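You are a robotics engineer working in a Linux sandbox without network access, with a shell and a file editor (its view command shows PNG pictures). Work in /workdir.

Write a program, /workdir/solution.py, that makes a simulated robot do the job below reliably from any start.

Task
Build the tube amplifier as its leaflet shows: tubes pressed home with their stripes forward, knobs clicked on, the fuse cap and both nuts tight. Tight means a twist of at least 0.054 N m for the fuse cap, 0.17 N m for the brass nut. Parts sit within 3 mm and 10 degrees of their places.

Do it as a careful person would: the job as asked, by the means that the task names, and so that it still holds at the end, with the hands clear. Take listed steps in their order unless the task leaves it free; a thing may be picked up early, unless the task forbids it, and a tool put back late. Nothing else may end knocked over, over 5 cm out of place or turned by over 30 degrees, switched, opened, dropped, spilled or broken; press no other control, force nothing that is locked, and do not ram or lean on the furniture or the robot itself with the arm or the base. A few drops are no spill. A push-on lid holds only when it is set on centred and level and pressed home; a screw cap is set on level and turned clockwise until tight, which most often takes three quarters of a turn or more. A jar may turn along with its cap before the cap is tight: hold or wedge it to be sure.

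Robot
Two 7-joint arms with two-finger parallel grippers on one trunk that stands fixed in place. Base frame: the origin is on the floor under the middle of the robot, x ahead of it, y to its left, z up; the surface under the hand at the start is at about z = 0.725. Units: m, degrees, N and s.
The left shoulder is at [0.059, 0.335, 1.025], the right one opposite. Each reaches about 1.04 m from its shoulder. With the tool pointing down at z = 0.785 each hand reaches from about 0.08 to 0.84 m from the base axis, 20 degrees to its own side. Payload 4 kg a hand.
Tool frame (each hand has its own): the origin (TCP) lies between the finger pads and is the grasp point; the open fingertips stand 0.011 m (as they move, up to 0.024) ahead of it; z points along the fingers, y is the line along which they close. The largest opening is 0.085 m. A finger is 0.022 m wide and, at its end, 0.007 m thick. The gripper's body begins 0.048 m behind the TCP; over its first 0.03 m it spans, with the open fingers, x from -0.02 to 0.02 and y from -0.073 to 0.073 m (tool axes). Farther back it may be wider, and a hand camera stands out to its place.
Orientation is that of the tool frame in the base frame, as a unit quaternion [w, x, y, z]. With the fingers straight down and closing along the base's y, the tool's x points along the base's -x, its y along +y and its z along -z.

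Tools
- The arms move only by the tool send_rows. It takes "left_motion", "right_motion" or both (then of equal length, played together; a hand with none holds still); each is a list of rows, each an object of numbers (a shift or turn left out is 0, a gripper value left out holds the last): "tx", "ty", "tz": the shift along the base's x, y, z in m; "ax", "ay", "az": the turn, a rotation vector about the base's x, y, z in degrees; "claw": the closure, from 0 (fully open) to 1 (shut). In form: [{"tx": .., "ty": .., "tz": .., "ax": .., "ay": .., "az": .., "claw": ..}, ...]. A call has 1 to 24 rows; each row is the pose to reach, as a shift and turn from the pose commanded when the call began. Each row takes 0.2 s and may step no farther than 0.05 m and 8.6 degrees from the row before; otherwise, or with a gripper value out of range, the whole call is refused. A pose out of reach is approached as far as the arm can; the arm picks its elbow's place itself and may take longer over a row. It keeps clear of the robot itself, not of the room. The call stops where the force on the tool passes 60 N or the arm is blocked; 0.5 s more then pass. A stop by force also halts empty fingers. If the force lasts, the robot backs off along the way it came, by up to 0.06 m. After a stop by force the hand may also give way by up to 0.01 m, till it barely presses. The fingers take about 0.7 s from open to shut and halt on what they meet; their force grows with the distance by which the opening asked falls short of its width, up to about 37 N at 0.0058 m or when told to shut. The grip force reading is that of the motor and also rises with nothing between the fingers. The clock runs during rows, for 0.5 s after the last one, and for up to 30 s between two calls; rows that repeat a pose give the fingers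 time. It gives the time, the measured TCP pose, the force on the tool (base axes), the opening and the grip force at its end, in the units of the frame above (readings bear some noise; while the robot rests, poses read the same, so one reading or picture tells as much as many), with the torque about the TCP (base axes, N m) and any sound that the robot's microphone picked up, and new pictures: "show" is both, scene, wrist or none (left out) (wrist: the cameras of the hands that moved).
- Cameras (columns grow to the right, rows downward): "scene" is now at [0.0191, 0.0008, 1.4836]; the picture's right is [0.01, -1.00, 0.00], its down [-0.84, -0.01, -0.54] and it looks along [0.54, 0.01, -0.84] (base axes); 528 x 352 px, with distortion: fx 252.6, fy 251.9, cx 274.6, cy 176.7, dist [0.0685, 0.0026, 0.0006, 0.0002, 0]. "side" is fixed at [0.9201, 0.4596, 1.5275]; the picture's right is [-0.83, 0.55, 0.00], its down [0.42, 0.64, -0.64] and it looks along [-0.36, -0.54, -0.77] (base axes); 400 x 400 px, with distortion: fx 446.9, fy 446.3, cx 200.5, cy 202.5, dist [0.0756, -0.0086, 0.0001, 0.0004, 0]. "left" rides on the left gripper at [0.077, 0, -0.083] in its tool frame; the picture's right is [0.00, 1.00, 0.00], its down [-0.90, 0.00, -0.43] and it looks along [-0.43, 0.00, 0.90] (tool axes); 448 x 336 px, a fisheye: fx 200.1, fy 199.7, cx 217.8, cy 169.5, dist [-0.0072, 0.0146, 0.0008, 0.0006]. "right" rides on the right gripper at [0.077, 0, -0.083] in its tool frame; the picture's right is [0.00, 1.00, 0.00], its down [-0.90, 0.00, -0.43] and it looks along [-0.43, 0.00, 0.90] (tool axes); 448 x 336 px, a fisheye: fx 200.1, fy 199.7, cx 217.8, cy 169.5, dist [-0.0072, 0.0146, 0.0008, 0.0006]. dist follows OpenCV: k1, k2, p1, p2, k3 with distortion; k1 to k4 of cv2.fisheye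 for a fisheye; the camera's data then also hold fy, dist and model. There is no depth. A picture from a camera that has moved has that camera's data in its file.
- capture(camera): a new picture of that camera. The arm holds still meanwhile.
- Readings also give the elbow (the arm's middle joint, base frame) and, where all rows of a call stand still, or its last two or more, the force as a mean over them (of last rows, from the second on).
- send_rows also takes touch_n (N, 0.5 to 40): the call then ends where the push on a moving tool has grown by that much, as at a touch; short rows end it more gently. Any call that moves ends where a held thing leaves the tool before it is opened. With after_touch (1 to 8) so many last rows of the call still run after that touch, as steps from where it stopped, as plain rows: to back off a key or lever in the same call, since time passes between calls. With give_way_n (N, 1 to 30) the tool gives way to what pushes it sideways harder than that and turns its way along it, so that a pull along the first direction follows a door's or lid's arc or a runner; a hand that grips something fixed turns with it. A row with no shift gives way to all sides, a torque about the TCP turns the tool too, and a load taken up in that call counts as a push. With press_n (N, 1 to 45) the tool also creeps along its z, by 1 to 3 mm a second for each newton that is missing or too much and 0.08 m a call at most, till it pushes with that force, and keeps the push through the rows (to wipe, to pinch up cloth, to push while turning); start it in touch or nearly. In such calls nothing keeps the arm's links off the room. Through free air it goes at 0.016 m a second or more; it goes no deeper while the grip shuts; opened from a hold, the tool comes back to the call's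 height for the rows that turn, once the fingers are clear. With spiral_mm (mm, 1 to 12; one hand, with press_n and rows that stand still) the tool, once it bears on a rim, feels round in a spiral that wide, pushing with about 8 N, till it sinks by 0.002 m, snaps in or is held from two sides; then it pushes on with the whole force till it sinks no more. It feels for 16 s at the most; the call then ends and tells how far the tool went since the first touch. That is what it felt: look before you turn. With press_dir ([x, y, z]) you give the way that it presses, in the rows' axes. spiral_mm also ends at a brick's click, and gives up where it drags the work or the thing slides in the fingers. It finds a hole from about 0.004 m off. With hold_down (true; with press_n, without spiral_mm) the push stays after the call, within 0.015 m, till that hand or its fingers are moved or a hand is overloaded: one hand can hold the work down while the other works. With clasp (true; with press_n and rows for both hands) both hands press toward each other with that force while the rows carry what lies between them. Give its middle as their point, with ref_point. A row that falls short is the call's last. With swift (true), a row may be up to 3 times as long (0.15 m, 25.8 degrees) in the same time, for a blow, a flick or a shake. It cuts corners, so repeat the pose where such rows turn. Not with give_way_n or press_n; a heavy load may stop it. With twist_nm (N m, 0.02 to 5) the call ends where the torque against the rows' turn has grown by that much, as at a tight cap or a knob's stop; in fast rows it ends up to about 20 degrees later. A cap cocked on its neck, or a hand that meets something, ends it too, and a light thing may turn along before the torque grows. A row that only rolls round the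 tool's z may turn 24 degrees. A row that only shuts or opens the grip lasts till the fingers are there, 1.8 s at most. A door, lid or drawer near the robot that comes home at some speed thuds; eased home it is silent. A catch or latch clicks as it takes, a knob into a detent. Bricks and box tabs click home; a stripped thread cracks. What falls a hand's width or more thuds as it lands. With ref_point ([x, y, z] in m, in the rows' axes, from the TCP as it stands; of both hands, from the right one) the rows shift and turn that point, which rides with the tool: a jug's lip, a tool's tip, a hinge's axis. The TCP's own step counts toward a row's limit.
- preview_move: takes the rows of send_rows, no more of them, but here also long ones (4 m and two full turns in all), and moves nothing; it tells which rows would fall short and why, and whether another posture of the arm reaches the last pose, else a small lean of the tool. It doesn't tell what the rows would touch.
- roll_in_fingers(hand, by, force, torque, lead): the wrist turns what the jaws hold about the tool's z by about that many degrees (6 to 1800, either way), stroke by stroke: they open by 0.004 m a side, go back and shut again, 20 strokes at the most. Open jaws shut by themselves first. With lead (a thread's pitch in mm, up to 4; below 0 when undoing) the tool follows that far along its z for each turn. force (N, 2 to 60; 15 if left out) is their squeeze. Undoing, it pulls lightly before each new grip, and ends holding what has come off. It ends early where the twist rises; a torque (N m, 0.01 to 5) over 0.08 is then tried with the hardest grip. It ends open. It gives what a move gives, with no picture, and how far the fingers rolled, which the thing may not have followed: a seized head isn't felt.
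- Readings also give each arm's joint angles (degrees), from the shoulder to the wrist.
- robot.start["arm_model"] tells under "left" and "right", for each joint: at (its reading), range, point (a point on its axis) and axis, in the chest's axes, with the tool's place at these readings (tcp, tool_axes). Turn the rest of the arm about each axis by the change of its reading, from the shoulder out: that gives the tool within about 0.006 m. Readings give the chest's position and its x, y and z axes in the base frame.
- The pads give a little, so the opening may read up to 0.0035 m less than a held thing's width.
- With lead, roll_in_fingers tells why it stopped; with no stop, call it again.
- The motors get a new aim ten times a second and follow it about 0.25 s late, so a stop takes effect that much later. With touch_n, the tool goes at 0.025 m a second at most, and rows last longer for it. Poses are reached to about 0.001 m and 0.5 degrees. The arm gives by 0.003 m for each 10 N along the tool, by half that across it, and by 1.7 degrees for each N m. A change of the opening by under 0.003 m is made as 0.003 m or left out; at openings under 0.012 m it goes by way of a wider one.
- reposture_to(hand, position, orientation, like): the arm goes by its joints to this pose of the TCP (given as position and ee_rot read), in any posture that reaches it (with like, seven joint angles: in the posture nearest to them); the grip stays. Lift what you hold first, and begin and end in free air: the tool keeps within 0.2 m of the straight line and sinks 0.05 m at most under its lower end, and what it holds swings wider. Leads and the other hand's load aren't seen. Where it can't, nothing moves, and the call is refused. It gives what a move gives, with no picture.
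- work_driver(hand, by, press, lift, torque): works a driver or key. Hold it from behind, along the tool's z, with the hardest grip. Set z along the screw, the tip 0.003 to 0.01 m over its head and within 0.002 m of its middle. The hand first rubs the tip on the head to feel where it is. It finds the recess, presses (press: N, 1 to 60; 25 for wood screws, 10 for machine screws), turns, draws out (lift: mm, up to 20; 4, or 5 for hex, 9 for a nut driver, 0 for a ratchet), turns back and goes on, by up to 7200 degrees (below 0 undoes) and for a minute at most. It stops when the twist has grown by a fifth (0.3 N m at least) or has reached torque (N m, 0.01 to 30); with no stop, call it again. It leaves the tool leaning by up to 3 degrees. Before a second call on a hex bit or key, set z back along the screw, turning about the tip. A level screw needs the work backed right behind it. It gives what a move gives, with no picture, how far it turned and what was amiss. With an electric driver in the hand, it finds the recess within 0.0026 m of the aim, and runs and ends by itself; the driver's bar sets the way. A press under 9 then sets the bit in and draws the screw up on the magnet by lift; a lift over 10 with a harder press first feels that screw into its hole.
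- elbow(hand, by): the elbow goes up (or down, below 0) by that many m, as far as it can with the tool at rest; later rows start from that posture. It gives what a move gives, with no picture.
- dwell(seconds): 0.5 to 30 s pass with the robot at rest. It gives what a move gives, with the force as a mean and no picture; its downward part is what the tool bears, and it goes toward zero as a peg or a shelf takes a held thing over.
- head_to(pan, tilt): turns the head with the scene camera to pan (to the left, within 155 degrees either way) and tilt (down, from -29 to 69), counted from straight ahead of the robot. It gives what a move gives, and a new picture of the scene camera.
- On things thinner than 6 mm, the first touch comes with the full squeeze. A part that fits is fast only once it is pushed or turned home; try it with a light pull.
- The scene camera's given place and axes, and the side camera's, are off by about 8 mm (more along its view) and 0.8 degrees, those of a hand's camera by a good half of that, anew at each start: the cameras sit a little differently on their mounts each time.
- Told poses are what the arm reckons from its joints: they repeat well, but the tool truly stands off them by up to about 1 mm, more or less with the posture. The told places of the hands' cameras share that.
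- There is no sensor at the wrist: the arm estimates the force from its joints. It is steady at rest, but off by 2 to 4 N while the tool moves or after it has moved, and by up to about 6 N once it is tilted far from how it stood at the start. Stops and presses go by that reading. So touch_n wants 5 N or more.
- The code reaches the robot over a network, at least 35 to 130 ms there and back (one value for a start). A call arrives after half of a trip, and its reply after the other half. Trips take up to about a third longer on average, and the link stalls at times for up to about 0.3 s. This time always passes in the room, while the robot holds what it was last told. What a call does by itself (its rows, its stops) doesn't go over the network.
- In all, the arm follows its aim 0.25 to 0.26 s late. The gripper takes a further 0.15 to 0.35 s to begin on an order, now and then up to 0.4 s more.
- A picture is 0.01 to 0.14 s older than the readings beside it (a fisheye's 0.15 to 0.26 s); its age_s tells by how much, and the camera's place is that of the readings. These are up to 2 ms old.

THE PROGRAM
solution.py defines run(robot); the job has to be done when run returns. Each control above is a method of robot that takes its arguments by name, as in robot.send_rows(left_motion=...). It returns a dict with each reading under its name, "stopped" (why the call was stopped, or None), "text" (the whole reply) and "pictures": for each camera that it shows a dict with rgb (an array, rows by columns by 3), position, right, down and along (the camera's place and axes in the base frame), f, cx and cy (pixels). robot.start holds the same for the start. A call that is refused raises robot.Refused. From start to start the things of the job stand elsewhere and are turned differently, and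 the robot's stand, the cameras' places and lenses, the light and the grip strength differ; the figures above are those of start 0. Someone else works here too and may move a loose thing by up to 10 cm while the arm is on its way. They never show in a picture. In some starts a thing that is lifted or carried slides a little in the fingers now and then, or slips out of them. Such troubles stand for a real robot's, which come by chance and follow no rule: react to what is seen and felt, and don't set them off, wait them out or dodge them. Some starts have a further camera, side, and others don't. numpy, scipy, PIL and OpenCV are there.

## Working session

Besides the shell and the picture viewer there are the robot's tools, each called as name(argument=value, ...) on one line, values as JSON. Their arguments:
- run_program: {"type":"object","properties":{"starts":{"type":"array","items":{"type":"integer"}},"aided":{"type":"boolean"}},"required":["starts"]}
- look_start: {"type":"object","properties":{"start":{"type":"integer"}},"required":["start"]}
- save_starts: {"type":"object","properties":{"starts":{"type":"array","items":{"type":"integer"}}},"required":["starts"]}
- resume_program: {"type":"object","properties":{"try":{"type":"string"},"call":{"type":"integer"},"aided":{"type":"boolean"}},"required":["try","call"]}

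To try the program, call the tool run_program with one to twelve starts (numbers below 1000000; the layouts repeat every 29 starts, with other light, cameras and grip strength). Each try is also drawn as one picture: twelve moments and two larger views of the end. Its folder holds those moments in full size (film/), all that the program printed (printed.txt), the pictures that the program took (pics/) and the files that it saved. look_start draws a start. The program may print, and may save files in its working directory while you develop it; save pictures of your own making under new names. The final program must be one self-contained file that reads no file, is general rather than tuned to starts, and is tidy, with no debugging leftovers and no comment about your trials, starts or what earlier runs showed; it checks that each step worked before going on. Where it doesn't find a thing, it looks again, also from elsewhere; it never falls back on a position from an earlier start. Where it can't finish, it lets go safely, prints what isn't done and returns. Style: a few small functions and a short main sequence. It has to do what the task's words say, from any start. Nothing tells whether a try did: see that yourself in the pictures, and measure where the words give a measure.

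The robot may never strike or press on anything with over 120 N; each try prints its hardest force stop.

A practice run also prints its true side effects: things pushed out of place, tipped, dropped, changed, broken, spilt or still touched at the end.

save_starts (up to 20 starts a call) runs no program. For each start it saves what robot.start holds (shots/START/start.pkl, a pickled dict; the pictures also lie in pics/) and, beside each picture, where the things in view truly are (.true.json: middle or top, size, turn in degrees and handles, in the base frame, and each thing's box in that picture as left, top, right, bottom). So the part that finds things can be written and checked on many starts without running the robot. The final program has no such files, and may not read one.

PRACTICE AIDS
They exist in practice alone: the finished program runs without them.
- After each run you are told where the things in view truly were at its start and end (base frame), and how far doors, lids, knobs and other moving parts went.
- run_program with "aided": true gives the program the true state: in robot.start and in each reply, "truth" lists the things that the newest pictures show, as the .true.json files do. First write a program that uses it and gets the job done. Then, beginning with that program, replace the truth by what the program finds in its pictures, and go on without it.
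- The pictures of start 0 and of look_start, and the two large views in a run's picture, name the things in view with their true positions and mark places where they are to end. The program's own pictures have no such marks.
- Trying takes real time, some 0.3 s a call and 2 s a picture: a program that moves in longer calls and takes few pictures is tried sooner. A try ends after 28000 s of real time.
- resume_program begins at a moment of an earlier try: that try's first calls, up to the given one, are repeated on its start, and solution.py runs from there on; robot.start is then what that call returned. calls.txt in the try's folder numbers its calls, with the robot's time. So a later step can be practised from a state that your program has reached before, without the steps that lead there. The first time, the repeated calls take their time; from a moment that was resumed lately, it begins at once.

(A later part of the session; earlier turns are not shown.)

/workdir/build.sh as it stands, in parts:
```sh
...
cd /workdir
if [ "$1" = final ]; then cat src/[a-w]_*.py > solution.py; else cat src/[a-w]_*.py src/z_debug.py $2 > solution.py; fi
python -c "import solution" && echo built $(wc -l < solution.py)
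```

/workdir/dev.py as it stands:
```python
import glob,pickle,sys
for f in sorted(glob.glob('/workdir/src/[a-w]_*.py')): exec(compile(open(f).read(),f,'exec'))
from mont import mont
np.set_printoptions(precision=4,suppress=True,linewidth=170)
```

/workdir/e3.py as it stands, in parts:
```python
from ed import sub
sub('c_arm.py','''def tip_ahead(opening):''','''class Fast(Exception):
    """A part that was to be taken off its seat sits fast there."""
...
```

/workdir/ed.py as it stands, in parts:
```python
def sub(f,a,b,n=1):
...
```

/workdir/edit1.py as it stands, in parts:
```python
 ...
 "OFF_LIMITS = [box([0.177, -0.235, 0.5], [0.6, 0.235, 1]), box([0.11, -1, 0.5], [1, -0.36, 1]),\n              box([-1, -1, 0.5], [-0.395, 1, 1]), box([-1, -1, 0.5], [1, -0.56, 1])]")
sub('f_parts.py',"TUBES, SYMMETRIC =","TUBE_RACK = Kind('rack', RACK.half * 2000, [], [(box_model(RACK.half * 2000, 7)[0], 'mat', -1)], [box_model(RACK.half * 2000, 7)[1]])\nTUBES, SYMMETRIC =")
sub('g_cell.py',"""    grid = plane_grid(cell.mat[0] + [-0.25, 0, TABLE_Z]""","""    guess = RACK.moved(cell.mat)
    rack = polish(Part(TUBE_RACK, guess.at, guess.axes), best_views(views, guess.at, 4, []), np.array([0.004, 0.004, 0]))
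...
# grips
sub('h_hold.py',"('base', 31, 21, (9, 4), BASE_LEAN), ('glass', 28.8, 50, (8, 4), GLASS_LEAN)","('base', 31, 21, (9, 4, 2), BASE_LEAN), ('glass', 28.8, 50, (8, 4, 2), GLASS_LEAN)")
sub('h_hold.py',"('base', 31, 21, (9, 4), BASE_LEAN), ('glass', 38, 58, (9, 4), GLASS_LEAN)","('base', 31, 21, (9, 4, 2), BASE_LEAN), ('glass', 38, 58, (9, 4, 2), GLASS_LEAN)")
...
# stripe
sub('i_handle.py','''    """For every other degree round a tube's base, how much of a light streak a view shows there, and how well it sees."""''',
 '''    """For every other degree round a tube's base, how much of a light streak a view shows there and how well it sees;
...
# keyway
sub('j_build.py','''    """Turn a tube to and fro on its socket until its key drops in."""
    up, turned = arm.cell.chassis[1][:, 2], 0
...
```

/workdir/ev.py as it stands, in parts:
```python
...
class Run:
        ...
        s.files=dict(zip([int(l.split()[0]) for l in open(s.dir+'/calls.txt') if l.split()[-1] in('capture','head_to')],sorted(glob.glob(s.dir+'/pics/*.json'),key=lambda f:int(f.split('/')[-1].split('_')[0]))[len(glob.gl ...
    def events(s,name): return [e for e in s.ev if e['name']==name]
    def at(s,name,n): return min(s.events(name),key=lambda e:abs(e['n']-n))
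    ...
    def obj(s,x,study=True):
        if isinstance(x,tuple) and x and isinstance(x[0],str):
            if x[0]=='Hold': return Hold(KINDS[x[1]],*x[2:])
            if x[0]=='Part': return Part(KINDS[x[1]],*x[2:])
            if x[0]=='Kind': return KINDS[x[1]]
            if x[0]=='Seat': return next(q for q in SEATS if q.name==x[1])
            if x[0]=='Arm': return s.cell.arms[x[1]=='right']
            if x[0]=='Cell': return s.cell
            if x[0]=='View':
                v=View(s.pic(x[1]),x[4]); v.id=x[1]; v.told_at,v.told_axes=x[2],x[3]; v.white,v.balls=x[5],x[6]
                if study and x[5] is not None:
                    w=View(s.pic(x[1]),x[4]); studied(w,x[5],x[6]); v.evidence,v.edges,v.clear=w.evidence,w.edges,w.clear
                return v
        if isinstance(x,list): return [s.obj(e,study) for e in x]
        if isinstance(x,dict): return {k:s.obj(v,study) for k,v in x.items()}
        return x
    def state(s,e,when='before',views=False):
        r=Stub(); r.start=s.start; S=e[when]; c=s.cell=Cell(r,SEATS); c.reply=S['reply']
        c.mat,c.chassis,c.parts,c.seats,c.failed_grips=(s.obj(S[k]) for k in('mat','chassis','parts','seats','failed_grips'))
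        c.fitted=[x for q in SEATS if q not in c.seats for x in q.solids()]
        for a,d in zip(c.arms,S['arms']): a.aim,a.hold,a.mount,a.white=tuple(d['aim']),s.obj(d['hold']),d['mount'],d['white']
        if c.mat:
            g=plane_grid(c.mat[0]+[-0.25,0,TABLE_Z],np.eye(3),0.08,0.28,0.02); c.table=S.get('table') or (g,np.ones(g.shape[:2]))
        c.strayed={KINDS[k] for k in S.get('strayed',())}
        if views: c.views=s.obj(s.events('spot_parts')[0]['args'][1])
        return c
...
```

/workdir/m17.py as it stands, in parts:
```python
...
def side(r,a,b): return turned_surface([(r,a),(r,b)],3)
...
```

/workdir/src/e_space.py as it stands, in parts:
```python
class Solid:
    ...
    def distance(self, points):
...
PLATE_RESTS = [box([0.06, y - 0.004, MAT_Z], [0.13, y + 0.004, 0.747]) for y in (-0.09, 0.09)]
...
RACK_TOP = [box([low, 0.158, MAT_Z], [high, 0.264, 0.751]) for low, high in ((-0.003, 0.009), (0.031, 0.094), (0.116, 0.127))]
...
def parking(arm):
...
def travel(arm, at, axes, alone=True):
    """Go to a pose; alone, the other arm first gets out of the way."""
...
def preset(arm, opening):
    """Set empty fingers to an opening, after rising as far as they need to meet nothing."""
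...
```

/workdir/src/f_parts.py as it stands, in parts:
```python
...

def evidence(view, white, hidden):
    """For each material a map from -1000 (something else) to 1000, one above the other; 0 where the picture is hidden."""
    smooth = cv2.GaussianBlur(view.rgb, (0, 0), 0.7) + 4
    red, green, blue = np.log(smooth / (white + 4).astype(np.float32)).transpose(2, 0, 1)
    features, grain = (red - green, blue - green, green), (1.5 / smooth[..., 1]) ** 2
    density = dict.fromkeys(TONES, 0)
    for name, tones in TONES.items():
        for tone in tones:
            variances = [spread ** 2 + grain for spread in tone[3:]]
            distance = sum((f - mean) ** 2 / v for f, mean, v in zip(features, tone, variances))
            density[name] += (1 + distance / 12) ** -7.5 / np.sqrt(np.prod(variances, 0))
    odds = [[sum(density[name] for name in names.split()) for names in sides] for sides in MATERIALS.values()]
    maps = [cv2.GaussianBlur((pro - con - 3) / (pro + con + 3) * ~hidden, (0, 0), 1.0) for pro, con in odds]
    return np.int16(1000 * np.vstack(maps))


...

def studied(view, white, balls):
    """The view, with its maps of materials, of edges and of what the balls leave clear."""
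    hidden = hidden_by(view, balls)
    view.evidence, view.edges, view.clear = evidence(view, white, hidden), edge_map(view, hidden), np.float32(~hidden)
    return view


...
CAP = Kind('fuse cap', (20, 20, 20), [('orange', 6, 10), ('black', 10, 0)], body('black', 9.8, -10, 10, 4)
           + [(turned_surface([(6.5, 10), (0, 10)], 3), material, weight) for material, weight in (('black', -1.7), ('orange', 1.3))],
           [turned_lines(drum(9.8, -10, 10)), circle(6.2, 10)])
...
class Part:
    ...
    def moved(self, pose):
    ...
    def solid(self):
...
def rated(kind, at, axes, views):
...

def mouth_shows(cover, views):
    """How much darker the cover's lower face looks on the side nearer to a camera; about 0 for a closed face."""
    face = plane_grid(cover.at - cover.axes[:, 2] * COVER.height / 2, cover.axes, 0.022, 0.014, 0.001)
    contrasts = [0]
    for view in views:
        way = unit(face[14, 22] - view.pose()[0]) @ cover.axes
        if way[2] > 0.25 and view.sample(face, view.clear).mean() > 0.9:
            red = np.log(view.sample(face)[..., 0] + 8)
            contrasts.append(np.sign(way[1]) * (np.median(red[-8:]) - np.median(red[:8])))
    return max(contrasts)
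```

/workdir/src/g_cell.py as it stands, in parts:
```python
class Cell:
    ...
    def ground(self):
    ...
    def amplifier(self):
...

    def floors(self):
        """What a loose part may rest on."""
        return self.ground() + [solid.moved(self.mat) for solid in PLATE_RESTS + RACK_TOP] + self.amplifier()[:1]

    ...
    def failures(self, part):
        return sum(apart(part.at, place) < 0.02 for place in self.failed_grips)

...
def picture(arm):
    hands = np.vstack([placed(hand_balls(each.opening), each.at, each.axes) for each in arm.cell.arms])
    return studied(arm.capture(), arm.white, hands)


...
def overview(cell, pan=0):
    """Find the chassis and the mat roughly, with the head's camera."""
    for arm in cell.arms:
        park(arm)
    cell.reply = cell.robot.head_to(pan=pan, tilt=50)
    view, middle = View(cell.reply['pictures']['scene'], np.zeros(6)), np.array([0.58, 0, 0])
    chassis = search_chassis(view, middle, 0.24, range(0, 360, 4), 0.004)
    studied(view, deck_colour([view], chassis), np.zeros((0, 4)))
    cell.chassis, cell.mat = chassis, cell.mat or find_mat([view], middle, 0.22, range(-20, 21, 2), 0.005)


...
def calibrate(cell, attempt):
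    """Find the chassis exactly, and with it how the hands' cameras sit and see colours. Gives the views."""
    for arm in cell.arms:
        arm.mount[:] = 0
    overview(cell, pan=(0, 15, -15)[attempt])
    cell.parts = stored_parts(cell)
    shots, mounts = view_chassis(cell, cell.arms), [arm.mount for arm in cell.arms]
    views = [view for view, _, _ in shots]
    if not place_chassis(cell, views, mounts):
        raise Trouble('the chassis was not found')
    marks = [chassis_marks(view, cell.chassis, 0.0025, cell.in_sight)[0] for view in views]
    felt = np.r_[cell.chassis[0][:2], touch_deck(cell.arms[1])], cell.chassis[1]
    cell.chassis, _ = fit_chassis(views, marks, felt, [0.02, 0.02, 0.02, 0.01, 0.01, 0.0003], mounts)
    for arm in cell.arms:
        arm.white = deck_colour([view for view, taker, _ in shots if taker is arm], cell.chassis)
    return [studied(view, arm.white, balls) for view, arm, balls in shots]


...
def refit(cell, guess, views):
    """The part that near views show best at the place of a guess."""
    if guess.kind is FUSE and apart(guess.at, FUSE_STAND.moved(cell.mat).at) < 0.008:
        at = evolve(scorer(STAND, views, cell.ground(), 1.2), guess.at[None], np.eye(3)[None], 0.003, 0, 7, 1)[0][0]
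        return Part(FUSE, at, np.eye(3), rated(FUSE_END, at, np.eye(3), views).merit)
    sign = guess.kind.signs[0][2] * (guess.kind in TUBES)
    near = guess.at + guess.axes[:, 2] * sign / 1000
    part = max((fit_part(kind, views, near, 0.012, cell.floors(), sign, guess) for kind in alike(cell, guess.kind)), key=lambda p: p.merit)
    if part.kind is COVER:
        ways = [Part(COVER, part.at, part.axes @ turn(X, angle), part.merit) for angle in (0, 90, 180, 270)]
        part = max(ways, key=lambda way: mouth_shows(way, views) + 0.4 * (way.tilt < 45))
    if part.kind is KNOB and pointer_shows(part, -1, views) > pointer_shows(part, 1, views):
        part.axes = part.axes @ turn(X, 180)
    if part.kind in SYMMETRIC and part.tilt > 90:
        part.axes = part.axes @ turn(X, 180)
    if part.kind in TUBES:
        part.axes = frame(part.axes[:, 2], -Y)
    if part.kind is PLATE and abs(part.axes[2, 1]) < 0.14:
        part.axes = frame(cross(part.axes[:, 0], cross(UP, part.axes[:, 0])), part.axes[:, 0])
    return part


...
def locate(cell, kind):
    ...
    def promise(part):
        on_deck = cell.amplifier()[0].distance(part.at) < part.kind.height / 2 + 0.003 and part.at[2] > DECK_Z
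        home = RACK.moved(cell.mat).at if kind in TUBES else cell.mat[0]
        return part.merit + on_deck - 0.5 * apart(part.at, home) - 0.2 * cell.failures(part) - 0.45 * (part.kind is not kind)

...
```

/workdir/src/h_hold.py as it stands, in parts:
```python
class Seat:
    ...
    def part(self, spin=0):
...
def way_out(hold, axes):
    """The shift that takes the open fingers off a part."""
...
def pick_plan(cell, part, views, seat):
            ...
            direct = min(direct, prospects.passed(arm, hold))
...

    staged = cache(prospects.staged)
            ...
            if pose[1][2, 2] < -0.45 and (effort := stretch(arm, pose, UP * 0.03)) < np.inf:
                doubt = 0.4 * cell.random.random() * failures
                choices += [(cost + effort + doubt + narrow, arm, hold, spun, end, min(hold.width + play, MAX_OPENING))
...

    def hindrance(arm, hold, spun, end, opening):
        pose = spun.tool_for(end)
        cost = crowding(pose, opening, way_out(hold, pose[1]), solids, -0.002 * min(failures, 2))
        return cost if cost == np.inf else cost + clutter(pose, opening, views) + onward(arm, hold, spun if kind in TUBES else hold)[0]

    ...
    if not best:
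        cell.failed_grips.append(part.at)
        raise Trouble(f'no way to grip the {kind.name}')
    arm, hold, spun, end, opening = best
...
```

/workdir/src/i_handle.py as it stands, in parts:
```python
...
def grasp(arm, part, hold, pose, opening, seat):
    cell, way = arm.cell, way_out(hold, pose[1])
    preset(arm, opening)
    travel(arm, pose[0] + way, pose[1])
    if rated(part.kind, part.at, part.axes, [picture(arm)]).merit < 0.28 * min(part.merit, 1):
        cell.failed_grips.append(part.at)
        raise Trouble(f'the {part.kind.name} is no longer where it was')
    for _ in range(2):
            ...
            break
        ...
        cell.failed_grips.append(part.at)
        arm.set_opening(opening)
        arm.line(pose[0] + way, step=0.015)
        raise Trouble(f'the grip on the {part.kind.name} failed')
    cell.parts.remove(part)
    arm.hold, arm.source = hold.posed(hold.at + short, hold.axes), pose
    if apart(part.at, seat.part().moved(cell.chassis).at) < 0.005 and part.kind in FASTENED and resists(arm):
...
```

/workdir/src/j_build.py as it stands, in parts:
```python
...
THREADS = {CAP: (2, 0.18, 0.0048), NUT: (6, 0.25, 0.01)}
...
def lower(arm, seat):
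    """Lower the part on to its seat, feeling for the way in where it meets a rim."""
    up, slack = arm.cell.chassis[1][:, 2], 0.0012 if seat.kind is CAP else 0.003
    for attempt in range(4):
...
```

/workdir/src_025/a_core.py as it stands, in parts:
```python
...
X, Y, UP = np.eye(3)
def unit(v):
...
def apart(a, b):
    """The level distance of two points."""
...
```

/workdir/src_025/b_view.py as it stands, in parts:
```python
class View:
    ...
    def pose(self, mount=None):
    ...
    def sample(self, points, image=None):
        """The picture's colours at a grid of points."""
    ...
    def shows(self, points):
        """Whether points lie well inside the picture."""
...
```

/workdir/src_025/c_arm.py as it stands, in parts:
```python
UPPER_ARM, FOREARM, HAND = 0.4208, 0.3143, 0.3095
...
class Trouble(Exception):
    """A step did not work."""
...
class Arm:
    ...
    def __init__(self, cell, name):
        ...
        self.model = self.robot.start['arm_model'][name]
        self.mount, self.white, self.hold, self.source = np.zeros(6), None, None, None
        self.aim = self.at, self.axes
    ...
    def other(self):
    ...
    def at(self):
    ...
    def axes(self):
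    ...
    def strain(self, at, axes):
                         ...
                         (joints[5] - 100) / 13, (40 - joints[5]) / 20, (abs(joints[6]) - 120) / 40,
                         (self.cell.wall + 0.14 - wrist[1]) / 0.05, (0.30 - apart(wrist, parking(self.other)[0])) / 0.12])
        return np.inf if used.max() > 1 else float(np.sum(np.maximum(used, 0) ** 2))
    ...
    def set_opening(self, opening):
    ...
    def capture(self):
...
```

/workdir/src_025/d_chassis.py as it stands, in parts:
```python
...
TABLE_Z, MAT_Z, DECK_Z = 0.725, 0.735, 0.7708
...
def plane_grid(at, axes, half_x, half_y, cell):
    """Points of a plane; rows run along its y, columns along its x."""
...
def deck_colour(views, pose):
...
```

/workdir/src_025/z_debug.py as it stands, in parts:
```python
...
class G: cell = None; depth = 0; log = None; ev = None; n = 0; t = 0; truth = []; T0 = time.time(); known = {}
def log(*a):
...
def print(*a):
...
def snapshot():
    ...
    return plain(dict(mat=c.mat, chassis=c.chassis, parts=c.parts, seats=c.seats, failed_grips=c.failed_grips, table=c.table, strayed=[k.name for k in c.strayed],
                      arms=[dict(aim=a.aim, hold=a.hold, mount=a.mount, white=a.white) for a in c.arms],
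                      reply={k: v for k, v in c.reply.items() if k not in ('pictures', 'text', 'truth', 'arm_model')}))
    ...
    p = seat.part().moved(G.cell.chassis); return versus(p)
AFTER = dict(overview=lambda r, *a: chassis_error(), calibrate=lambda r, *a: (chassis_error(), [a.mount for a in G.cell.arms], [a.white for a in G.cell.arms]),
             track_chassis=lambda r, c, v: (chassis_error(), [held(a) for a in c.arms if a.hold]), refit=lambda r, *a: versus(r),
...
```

View /workdir/o.png

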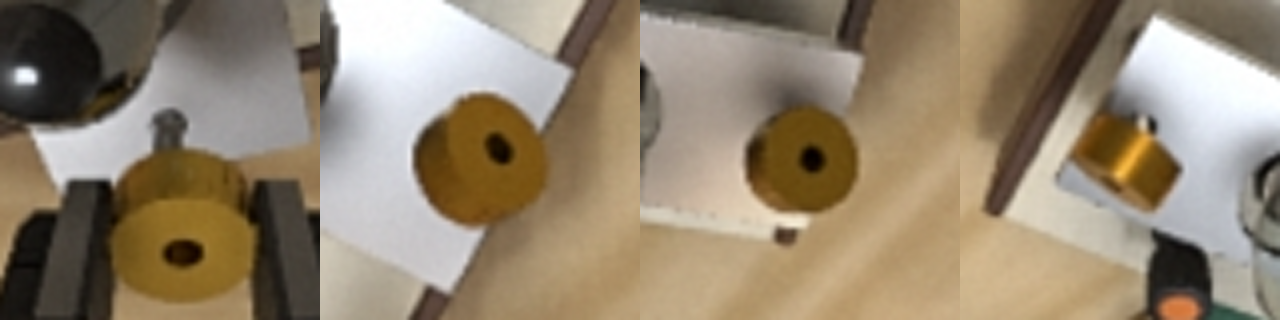

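```bash
cd /workdir && cat > t29.py <<'EOF'
from ev import *
D=[]
for d in sorted(glob.glob('runs/02[456]_start*')):
    r=Run('/workdir/'+d); c=r.state(r.events('spot_parts')[0])
    for e in r.events('call'):
        c.reply=e['out']
        for a in c.arms:
            w=a.at-HAND*a.axes[:,2]; D.append((np.linalg.norm(w-a.other.shoulder),w[0],w[1]*a.side,w[2],apart(w,[0,0]),d[5:],e['n']))
    for l in open(d+'/log.txt'):
        if 'did not get to' in l and 'PRINT' in l: print(d[5:],l.strip()[:110]) if '54' not in d else 0
for k in (0,4):
    D.sort(key=lambda x:x[k]); seen=set()
    for x in D:
        if x[5] not in seen and len(seen)<7: seen.add(x[5]); print(np.round(x[:5],3),x[5:])
    print()
EOF
python t29.py; python lg.py 26 54 150 160 | cut -c1-250;  python lg.py 26 56 547 560 | cut -c1-250
```

```text
024_start29 [651 1564s]  PRINT guard plate: the right hand did not get to [ 0.607 -0.1    0.864]
024_start32 [587 1368s]  PRINT guard plate: the right hand did not get to [ 0.355 -0.069  0.855]
024_start32 [633 1478s]  PRINT guard plate: the right hand did not get to [ 0.353 -0.072  0.855]
024_start32 [662 1542s]  PRINT guard plate: the right hand did not get to [ 0.35  -0.076  0.855]
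024_start32 [691 1617s]  PRINT guard plate: the left hand did not get to [ 0.35  -0.075  0.855]
024_start32 [721 1687s]  PRINT guard plate: the left hand did not get to [ 0.349 -0.075  0.855]
024_start34 [652 1504s]  PRINT guard plate: the right hand did not get to [ 0.558 -0.146  0.864]
024_start34 [680 1561s]  PRINT guard plate: the right hand did not get to [ 0.558 -0.146  0.864]
024_start34 [709 1626s]  PRINT guard plate: the right hand did not get to [ 0.558 -0.145  0.864]
024_start34 [738 1692s]  PRINT guard plate: the right hand did not get to [ 0.557 -0.146  0.864]
024_start36 [524 1316s]  PRINT left large tube: the right hand did not get to [0.24  0.015 0.868]
024_start36 [538 1345s]  PRINT left large tube: the right hand did not get to [0.24  0.015 0.868]
024_start36 [551 1369s]  PRINT left large tube: the right hand did not get to [0.24  0.015 0.868]
024_start38 [572 1250s]  PRINT guard plate: the right hand did not get to [ 0.381 -0.089  0.859]
024_start55 [620 1448s]  PRINT guard plate: the left hand did not get to [ 0.549 -0.024  0.864]
026_start56 [557 1660s]  PRINT cover: the left hand did not get to [0.663 0.033 0.859]
[ 0.114  0.165 -0.309  1.058  0.35 ] ('026_start54', 153)
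[ 0.137  0.158 -0.301  0.937  0.34 ] ('024_start34', 577)
[ 0.142  0.163 -0.3    0.935  0.341] ('026_start70', 765)
[ 0.153  0.192 -0.26   1.026  0.323] ('024_start55', 191)
[ 0.154  0.176 -0.328  0.925  0.372] ('024_start49', 180)
[ 0.154  0.184 -0.246  1.029  0.307] ('025_start37', 8)
[ 0.168  0.158 -0.201  1.001  0.256] ('024_start31', 577)

[ 0.334  0.011 -0.006  1.055  0.012] ('024_start41', 274)
[ 0.351  0.026 -0.016  1.169  0.031] ('024_start36', 2052)
[0.381 0.011 0.035 0.947 0.037] ('024_start49', 372)
[ 0.3    0.012 -0.041  0.982  0.043] ('024_start45', 627)
[ 0.3    0.038 -0.036  1.026  0.052] ('024_start38', 448)
[ 0.288  0.007 -0.052  1.025  0.052] ('024_start34', 360)
[ 0.299  0.039 -0.037  1.028  0.054] ('024_start32', 478)

[158 358s] ! grasp Trouble(the right hand did not get to [0.364 0.238 0.781]) 
[158 358s] PRINT cover: the right hand did not get to [0.364 0.238 0.781] 
[158 358s] > recover (small tube large tube) 
[159 360s] < recover 
[547 1638s] < refit <cover [387.7,-37.2,741.6] tilt 4 m 0.77> cpu 1.1 err [-0.3,0.8,-3.4] tilt 4/180 yaw -160/20.0 
[547 1638s] < pick_plan (left <hold cover top lean 0 at [0.0,0.0,20.3]> ([0.388,-0.038,0.762] z[-0.03,0.06,-1.0]) 0.062 False) cpu 0.7 
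[547 1638s] > grasp left <cover [387.7,-37.2,741.6] tilt 4 m 0.77> <hold cover top lean 0 at [0.0,0.0,20.3]> ([0.388,-0.038,0.762] z[-0.03,0.06,-1.0]) 0.062 cover 
[553 1653s] . l {touch_n: 6} [388.3,-38.0,761.2] F [0.3,-1.7,-1.5] w 0.0621 
[555 1657s] > insert left cover 
[555 1657s] > hover left cover 
[556 1659s] . l {} (foot,[37.6,-97.8,82.8]) F [1.1,-1.3,-2.4] w 0.0304 row 7 (left hand): the held thing left the tool; the commanded pose is now the measured on thud 
[557 1660s] ! hover Trouble(the left hand did not get to [0.663 0.033 0.859]) 
[557 1660s] ! insert Trouble(the left hand did not get to [0.663 0.033 0.859]) 
[557 1660s] PRINT cover: the left hand did not get to [0.663 0.033 0.859] 
[557 1660s] < fit False cpu 83.8 
[557 1660s] > recover 
[558 1662s] < recover 
[559 1666s] PRINT Not done: cover,fuse,fuse cap,left small tube,right small tube,left large tube,right large tube,left spacer,right spacer,guard plate,left nut,right nut,left knob,middle knob,right kn
```

```bash
cd /workdir && cat > edit2.py <<'EOF'
from ed import sub
# colours in overexposed pictures
sub('f_parts.py','''def evidence(view, white, hidden):
    """For each material a map from -1000 (something else) to 1000, one above the other; 0 where the picture is hidden."""
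    smooth = cv2.GaussianBlur(view.rgb, (0, 0), 0.7) + 4
    red, green, blue = np.log(smooth / (white + 4).astype(np.float32)).transpose(2, 0, 1)
''','''def whites(views, chassis, mat):
    """The colour that the top plate shows and, judged by the mat, the one that it would show if it were not overexposed."""
    points, shown = plane_grid(mat[0] + UP * MAT_Z, mat[1], 0.12, 0.25, 0.01), deck_colour(views, chassis)
    colours = np.concatenate([view.sample(points)[view.shows(points)] for view in views]) + 4
    green = colours[colours[:, 1] > 1.15 * colours[:, 0]]
    if len(green) < 20:
        raise Trouble('the mat was not found')
    white = np.median(green, 0) * np.exp([1.25, 0.8, 0.92])
    return np.float32([shown, np.maximum(white * max(1, (shown[2] + 4) / white[2]) - 4, shown)])


def evidence(view, whites, hidden):
    """For each material a map from -1000 (something else) to 1000, one above the other; 0 where the picture is hidden."""
    smooth, (shown, white) = cv2.GaussianBlur(view.rgb, (0, 0), 0.7), whites
    smooth += (white - shown) * np.clip(10 * smooth / shown - 9, 0, 1) + 4
    red, green, blue = np.log(smooth / (white + 4)).transpose(2, 0, 1)
''')
sub('f_parts.py',"def studied(view, white, balls):","def studied(view, whites, balls):")
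sub('f_parts.py',"= evidence(view, white, hidden), edge_map","= evidence(view, whites, hidden), edge_map")
sub('f_parts.py',"def whites(views, chassis, mat):","def find_whites(views, chassis, mat):")
sub('g_cell.py',"studied(view, deck_colour([view], chassis), np.zeros((0, 4)))","studied(view, [deck_colour([view], chassis)] * 2, np.zeros((0, 4)))")
sub('g_cell.py',"arm.white = deck_colour([view for view, taker, _ in shots if taker is arm], cell.chassis)","arm.whites = find_whites([view for view, taker, _ in shots if taker is arm], cell.chassis, cell.mat)")
sub('g_cell.py',"studied(view, arm.white, balls)","studied(view, arm.whites, balls)")
sub('g_cell.py',"studied(arm.capture(), arm.white, hands)","studied(arm.capture(), arm.whites, hands)")
sub('c_arm.py',"self.mount, self.white, self.hold","self.mount, self.whites, self.hold")
sub('z_debug.py',"white=a.white)","white=a.whites)")
sub('z_debug.py',"[a.white for a in G.cell.arms]","[a.whites.round().tolist() for a in G.cell.arms]")
# the cover's mouth
s=open('src/f_parts.py').read(); i=s.index('def mouth_shows')
open('src/f_parts.py','w').write(s[:i]+'''def mouth_shows(cover, views):
    """How plainly the cover's lower face shows a light rim round a shaded hollow: about 0.5 if it does, else about 0.1."""
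    face, signs = plane_grid(cover.at - cover.axes[:, 2] * 0.0205, cover.axes, 0.044, 0.028, 0.001), [0]
    for view in views:
        way = unit(face[28, 44] - view.pose()[0]) @ cover.axes
        if way[2] > 0.25 and view.sample(face, view.clear).mean() > 0.9:
            red, green, _ = view.sample(face).transpose(2, 0, 1)
            paint, light = np.log(np.maximum(red - green, 0) + 10), np.log(red[14:43, 22:67] + 8)
            profiles = np.median(paint[:, 19:70], 1), np.median(paint[18:39], 0)
            rims = [np.max(side[4:12] - side[8:16]) for profile in profiles for side in (profile, profile[::-1])]
            signs.append(np.median(rims) + max(np.sign(way[1]) * (np.median(light[-8:]) - np.median(light[:8])), 0) / 2)
    return max(signs)
''')
sub('g_cell.py',"mouth_shows(way, views) + 0.4 * (way.tilt < 45))","mouth_shows(way, views) + 0.3 * 0.85 ** cell.troubles * (way.tilt < 45))")
# reach
sub('c_arm.py',"(0.30 - apart(wrist, parking(self.other)[0])) / 0.12])","(0.30 - apart(wrist, parking(self.other)[0])) / 0.12,\n                         (0.26 - np.linalg.norm(wrist - self.other.shoulder)) / 0.09])")
# floors
sub('g_cell.py',"""        return self.ground() + [solid.moved(self.mat) for solid in PLATE_RESTS + RACK_TOP] + self.amplifier()[:1]""",
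"""        return self.ground() + [solid.moved(self.mat) for solid in PLATE_RESTS + RACK_TOP] + self.tops()""")
sub('g_cell.py',"""    def floors(self):""","""    def tops(self):
        return [solid for solid in self.amplifier() if not solid.cylinder]

    def floors(self):""")
sub('g_cell.py',"""        on_deck = cell.amplifier()[0].distance(part.at) < part.kind.height / 2 + 0.003 and part.at[2] > DECK_Z
""","""        on_top = min(top.distance(part.at) for top in cell.tops()) < part.kind.size.max() / 2 + 0.003 and part.at[2] > DECK_Z
""")
sub('g_cell.py',"return part.merit + on_deck -","return part.merit + on_top -")
sub('j_build.py',"0.0012 if seat.kind is CAP else 0.003","0.0012 if seat.kind in THREADS else 0.003")
# failed grips
sub('g_cell.py',"""        return sum(apart(part.at, place) < 0.02 for place in self.failed_grips)""","""        \"\"\"The tool's axes in the grips that have failed about where a part is.\"\"\"
        return [axes for place, axes in self.failed_grips if apart(part.at, place) < 0.02]""")
sub('g_cell.py',"0.2 * cell.failures(part)","0.2 * len(cell.failures(part))")
sub('h_hold.py',"doubt = 0.4 * cell.random.random() * failures","doubt = sum(max(5 * np.sum(axes * pose[1]) - 13.5, 0) + 0.2 * cell.random.random() for axes in failures)")
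sub('h_hold.py',"-0.002 * min(failures, 2)","-0.002 * min(len(failures), 2)")
sub('h_hold.py',"cell.failed_grips.append(part.at)","cell.failed_grips.append((part.at, np.eye(3)))")
sub('i_handle.py',"""    cell, way = arm.cell, way_out(hold, pose[1])
    preset(arm, opening)
    travel(arm, pose[0] + way, pose[1])
    if rated(part.kind, part.at, part.axes, [picture(arm)]).merit < 0.28 * min(part.merit, 1):
        cell.failed_grips.append(part.at)
""","""    \"\"\"Take a part and lift it. The grip counts as failed until the fingers hold it.\"\"\"
    cell, way = arm.cell, way_out(hold, pose[1])
    cell.failed_grips.append((part.at, pose[1]))
    preset(arm, opening)
    travel(arm, pose[0] + way, pose[1])
    if len(cell.failures(part)) == 1 and rated(part.kind, part.at, part.axes, [picture(arm)]).merit < 0.28 * min(part.merit, 1):
""")
sub('i_handle.py',"""        cell.failed_grips.append(part.at)
        arm.set_opening(opening)""","""        arm.set_opening(opening)""")
sub('i_handle.py',"""    cell.parts.remove(part)
    arm.hold, arm.source""","""    cell.failed_grips.pop()
    cell.parts.remove(part)
    arm.hold, arm.source""")
EOF
python edit2.py && python - <<'EOF'
s=open('/workdir/ev.py').read()
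s=s.replace("studied(w,x[5],x[6])","studied(w,s.W(x[1][1],x[5]),x[6])").replace("a.aim,a.hold,a.mount,a.white=","a.aim,a.hold,a.mount,a.whites=")
s=s.replace("    def events(s,name)","""    def W(s,cam,w):
        if np.ndim(w)==2 or cam=='scene': return w if np.ndim(w)==2 else [w,w]
        if not hasattr(s,'ws'):
            e=s.events('calibrate')[-1]; V=s.obj(e['result'],False); S=e['after']
            s.ws={k:find_whites([v for v in V if v.id[1]==k],S['chassis'],S['mat']) for k in ('left','right')}
        return s.ws[cam]
    def events(s,name)""")
s=s.replace("c.fitted=[x for","c.failed_grips=[g if len(g)==2 else (g,np.eye(3)) for g in c.failed_grips]\n        c.fitted=[x for")
open('/workdir/ev.py','w').write(s)
EOF
./build.sh debug; python names.py; cat e_spot.py; cat > t30.py <<'EOF'
from ev import *
for d in sorted(glob.glob('runs/02[456]_start*')):
    r=Run('/workdir/'+d); print(d[5:],*[(lambda w:'%s %s'%(w[0].round().astype(int),np.log(w[1]/w[0]).round(2)))(r.W(k,np.zeros(3))) for k in ('left','right')])
EOF
python t30.py
```

```text
built 2159
unused []
from ev import *
import sys
from multiprocessing import Pool
DATA=[(22,s) for s in (13,16,5,8,20,7,21,23,28)]+[(21,19),(19,0)]
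if len(sys.argv)>1: DATA=[tuple(map(int,a.split('/'))) for a in sys.argv[1:]]
def truths(r,n):
    out=[]
    for k in sorted(r.truths,reverse=True):
        if k<=n and k>n-45:
            for t in r.truths[k]:
                if not any(o['name']==t['name'] and np.linalg.norm(np.subtract(o['centre'],t['centre']))<0.012 for o in out): out.append(t)
    return out
def job(d):
    r=Run(*d); e=r.events('spot_parts')[0]; c=r.state(e,views=True); t0=time.process_time()
    note_parts(c,c.views)
    T=truths(r,e['n']); used=set(); s=''; ms={}
    for t in T:
        k=[k for k in KINDS.values() if NAMES.get(k.name,k.name)==t['name']]
        if not k or k[0] in (FUSE,PLATE): continue
        k=k[0]; P=[p for p in c.parts if p.kind in ((KNOB,CAP) if k in (KNOB,CAP) else (k,)) and np.linalg.norm(p.at-t['centre'])<0.012]
        if not P: s+=' MISS %s@%s/%.0f;'%(k.name,np.round(np.array(t['centre'])*100).astype(int).tolist(),t['tilt']); continue
        p=P[0]; used.add(id(p)); err=np.linalg.norm(p.at-t['centre'])*1000
        dt=abs(p.tilt-t['tilt']); dt=min(dt,abs(180-p.tilt-t['tilt'])) if k in SYMMETRIC+(KNOB,) else dt
        if err>5 or dt>25 or p.kind is not k or p.merit<0.55: s+=' %s(%s) e%.0f t%.0f/%.0f m%.2f;'%(k.name,p.kind.name[:4] if p.kind is not k else '',err,p.tilt,t['tilt'],p.merit)
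    s+=' FALSE '+' '.join('%s%s%.2f'%(p.kind.name,np.round(p.at*100).astype(int).tolist(),p.merit) for p in c.parts if id(p) not in used and p.kind not in (FUSE,PLATE))
    return '%s cpu%.0f:%s'%(d[1],time.process_time()-t0,s)
if __name__=='__main__':
    with Pool(2) as P:
        for s in P.imap(job,DATA): print(s,flush=True)Traceback (most recent call last):
  File "/workdir/t30.py", line 3, in <module>
    r=Run('/workdir/'+d); print(d[5:],*[(lambda w:'%s %s'%(w[0].round().astype(int),np.log(w[1]/w[0]).round(2)))(r.W(k,np.zeros(3))) for k in ('left','right')])
                                                                                                                 ~~~^^^^^^^^^^^^^^^
  File "/workdir/ev.py", line 24, in W
    s.ws={k:find_whites([v for v in V if v.id[1]==k],S['chassis'],S['mat']) for k in ('left','right')}
                                    ^
TypeError: 'NoneType' object is not iterable
```

```bash
cd /workdir; ls; cat ev.py; cat build.sh; wc -l src/*.py
```

```text
ba0.pkl
build.sh
cal.pkl
cal.py
calls.py
covers.pkl
dev.py
e1.py
e2.py
e3.py
e4.py
e_feas.py
e_fit.py
e_spot.py
ed.py
edit1.py
edit2.py
ev.py
fake.py
fits.pkl
holdstat.py
lg.py
m1.py
m10.py
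m11.py
m12.py
m13.py
m14.py
m15.py
m16.py
m17.py
m18.py
m19.py
m2.py
m20.py
m21.py
m22.py
m23.py
m24.py
m3.py
m4.py
m5.py
m6.py
m7.py
m8.py
m9.py
mont.py
mosaic.pkl
names.py
o.png
o.txt
pics
prof.py
r21.pkl
rays.txt
runs
shots
slips.py
solution.py
src
src_024
src_025
start0
stripes.pkl
stripestat.py
t1.py
t10.py
t11.py
t12.py
t13.py
t14.py
t15.py
t16.py
t17.py
t18.py
t19.py
t2.py
t20.py
t21.py
t22.py
t23.py
t24.py
t25.py
t26.py
t27.py
t28.py
t29.py
t3.py
t30.py
t4.py
t5.py
t6.py
t7.py
t8.py
t9.py
tones.pkl
trace.py
truth.py
up.py
v
v14.png
v16.png
v18.png
whites.pkl
import os; os.environ['OMP_NUM_THREADS']='1'
exec(open('/workdir/dev.py').read())
import json,time
from PIL import Image
cv2.setNumThreads(1)
KINDS={k.name:k for k in (COVER,FUSE,CAP,SMALL_TUBE,LARGE_TUBE,SPACER,PLATE,NUT,KNOB)}
NAMES={'cover':'transformer cover','nut':'brass nut','knob':'amplifier knob'}
def mm(v): return np.round(np.asarray(v,float)*1000,1).tolist()
class Stub:
    Refused=Exception
class Run:
    def __init__(s,d,start=None):
        s.dir=d if start is None else '/workdir/runs/%03d_start%d'%(d,start); s.ev=[]; s.name=s.dir.split('/')[-1]
        with open(s.dir+'/events.pkl','rb') as f:
            try:
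                while 1: s.ev.append(pickle.load(f))
            except (EOFError,pickle.UnpicklingError): pass
        s.start=s.ev[0]['start']; s.truths={e['n']:e['truth'] for e in s.ev if e['name']=='truth'}; s.cell=None
        s.files=dict(zip([int(l.split()[0]) for l in open(s.dir+'/calls.txt') if l.split()[-1] in('capture','head_to')],sorted(glob.glob(s.dir+'/pics/*.json'),key=lambda f:int(f.split('/')[-1].split('_')[0]))[len(glob.glob(s.dir+'/pics/000*.json')):]))
    def W(s,cam,w):
        if np.ndim(w)==2 or cam=='scene': return w if np.ndim(w)==2 else [w,w]
        if not hasattr(s,'ws'):
            e=s.events('calibrate')[-1]; V=s.obj(e['result'],False); S=e['after']
            s.ws={k:find_whites([v for v in V if v.id[1]==k],S['chassis'],S['mat']) for k in ('left','right')}
        return s.ws[cam]
    def events(s,name): return [e for e in s.ev if e['name']==name]
    def at(s,name,n): return min(s.events(name),key=lambda e:abs(e['n']-n))
    def pic(s,id):
        b=s.files[id[0]][:-5]; assert b.endswith(id[1]); p=json.load(open(b+'.json')); p['rgb']=np.array(Image.open(b+'.png').convert('RGB')); p.setdefault('model',None); return p
    def obj(s,x,study=True):
        if isinstance(x,tuple) and x and isinstance(x[0],str):
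            if x[0]=='Hold': return Hold(KINDS[x[1]],*x[2:])
            if x[0]=='Part': return Part(KINDS[x[1]],*x[2:])
            if x[0]=='Kind': return KINDS[x[1]]
            if x[0]=='Seat': return next(q for q in SEATS if q.name==x[1])
            if x[0]=='Arm': return s.cell.arms[x[1]=='right']
            if x[0]=='Cell': return s.cell
            if x[0]=='View':
                v=View(s.pic(x[1]),x[4]); v.id=x[1]; v.told_at,v.told_axes=x[2],x[3]; v.white,v.balls=x[5],x[6]
                if study and x[5] is not None:
                    w=View(s.pic(x[1]),x[4]); studied(w,s.W(x[1][1],x[5]),x[6]); v.evidence,v.edges,v.clear=w.evidence,w.edges,w.clear
                return v
        if isinstance(x,list): return [s.obj(e,study) for e in x]
        if isinstance(x,dict): return {k:s.obj(v,study) for k,v in x.items()}
        return x
    def state(s,e,when='before',views=False):
        r=Stub(); r.start=s.start; S=e[when]; c=s.cell=Cell(r,SEATS); c.reply=S['reply']
        c.mat,c.chassis,c.parts,c.seats,c.failed_grips=(s.obj(S[k]) for k in('mat','chassis','parts','seats','failed_grips'))
        c.failed_grips=[g if len(g)==2 else (g,np.eye(3)) for g in c.failed_grips]
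        c.fitted=[x for q in SEATS if q not in c.seats for x in q.solids()]
        for a,d in zip(c.arms,S['arms']): a.aim,a.hold,a.mount,a.whites=tuple(d['aim']),s.obj(d['hold']),d['mount'],d['white']
        if c.mat:
            g=plane_grid(c.mat[0]+[-0.25,0,TABLE_Z],np.eye(3),0.08,0.28,0.02); c.table=S.get('table') or (g,np.ones(g.shape[:2]))
        c.strayed={KINDS[k] for k in S.get('strayed',())}
        if views: c.views=s.obj(s.events('spot_parts')[0]['args'][1])
        return c
    def truth(s,n): return s.truths[max(k for k in s.truths if k<=n)]
    def true_of(s,p,n):
        c=[t for t in s.truth(n) if t['name']==NAMES.get(p.kind.name,p.kind.name)]
        return min(c,key=lambda t:np.linalg.norm(t['centre']-p.at)) if c else None
def crop(view,parts,point=None,half=40,scale=4,cols=((0,255,0),(255,0,255),(0,255,255)),raw=False):
    point=parts[0].at if point is None else point
    c=np.round(view.project(np.asarray(point,float))).astype(int); im=np.pad(view.rgb,((400,400),(400,400),(0,0))); c=np.clip(c,-300,700)
    im=im[c[1]-half+400:c[1]+half+400,c[0]-half+400:c[0]+half+400]
    im=np.ascontiguousarray(np.clip(cv2.resize(im,None,fx=scale,fy=scale,interpolation=cv2.INTER_CUBIC),0,255).astype(np.uint8))
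    for p,col in zip([] if raw else parts,cols*5):
        L=p.kind.lines; eye=(view.pose()[0]-p.at)@p.axes*1000
        a,b=(((eye-L[:,:3])*n).sum(1)>0 for n in(L[:,6:9],L[:,9:12])); ok=(a!=b)|(a&(L[:,12]>0))
        for u in (view.project(p.at+L[ok,:3].astype(float)/1000@p.axes.T)-c+half+0.5)*scale-0.5: cv2.circle(im,(int(u[0]*8),int(u[1]*8)),8,col,-1,cv2.LINE_AA,3)
    return im
#!/bin/bash
# build.sh [debug]
cd /workdir
if [ "$1" = final ]; then cat src/[a-w]_*.py > solution.py; else cat src/[a-w]_*.py src/z_debug.py $2 > solution.py; fi
python -c "import solution" && echo built $(wc -l < solution.py)
    69 src/a_core.py
    48 src/b_view.py
   198 src/c_arm.py
   130 src/d_chassis.py
   203 src/e_space.py
   405 src/f_parts.py
   312 src/g_cell.py
   216 src/h_hold.py
   222 src/i_handle.py
   242 src/j_build.py
    13 src/x_all.py
    53 src/x_collect.py
    41 src/x_e2.py
    29 src/x_explore.py
    99 src/x_mech.py
    16 src/x_settle.py
    10 src/x_spin.py
    74 src/y_helpers.py
   114 src/z_debug.py
  2494 total
```

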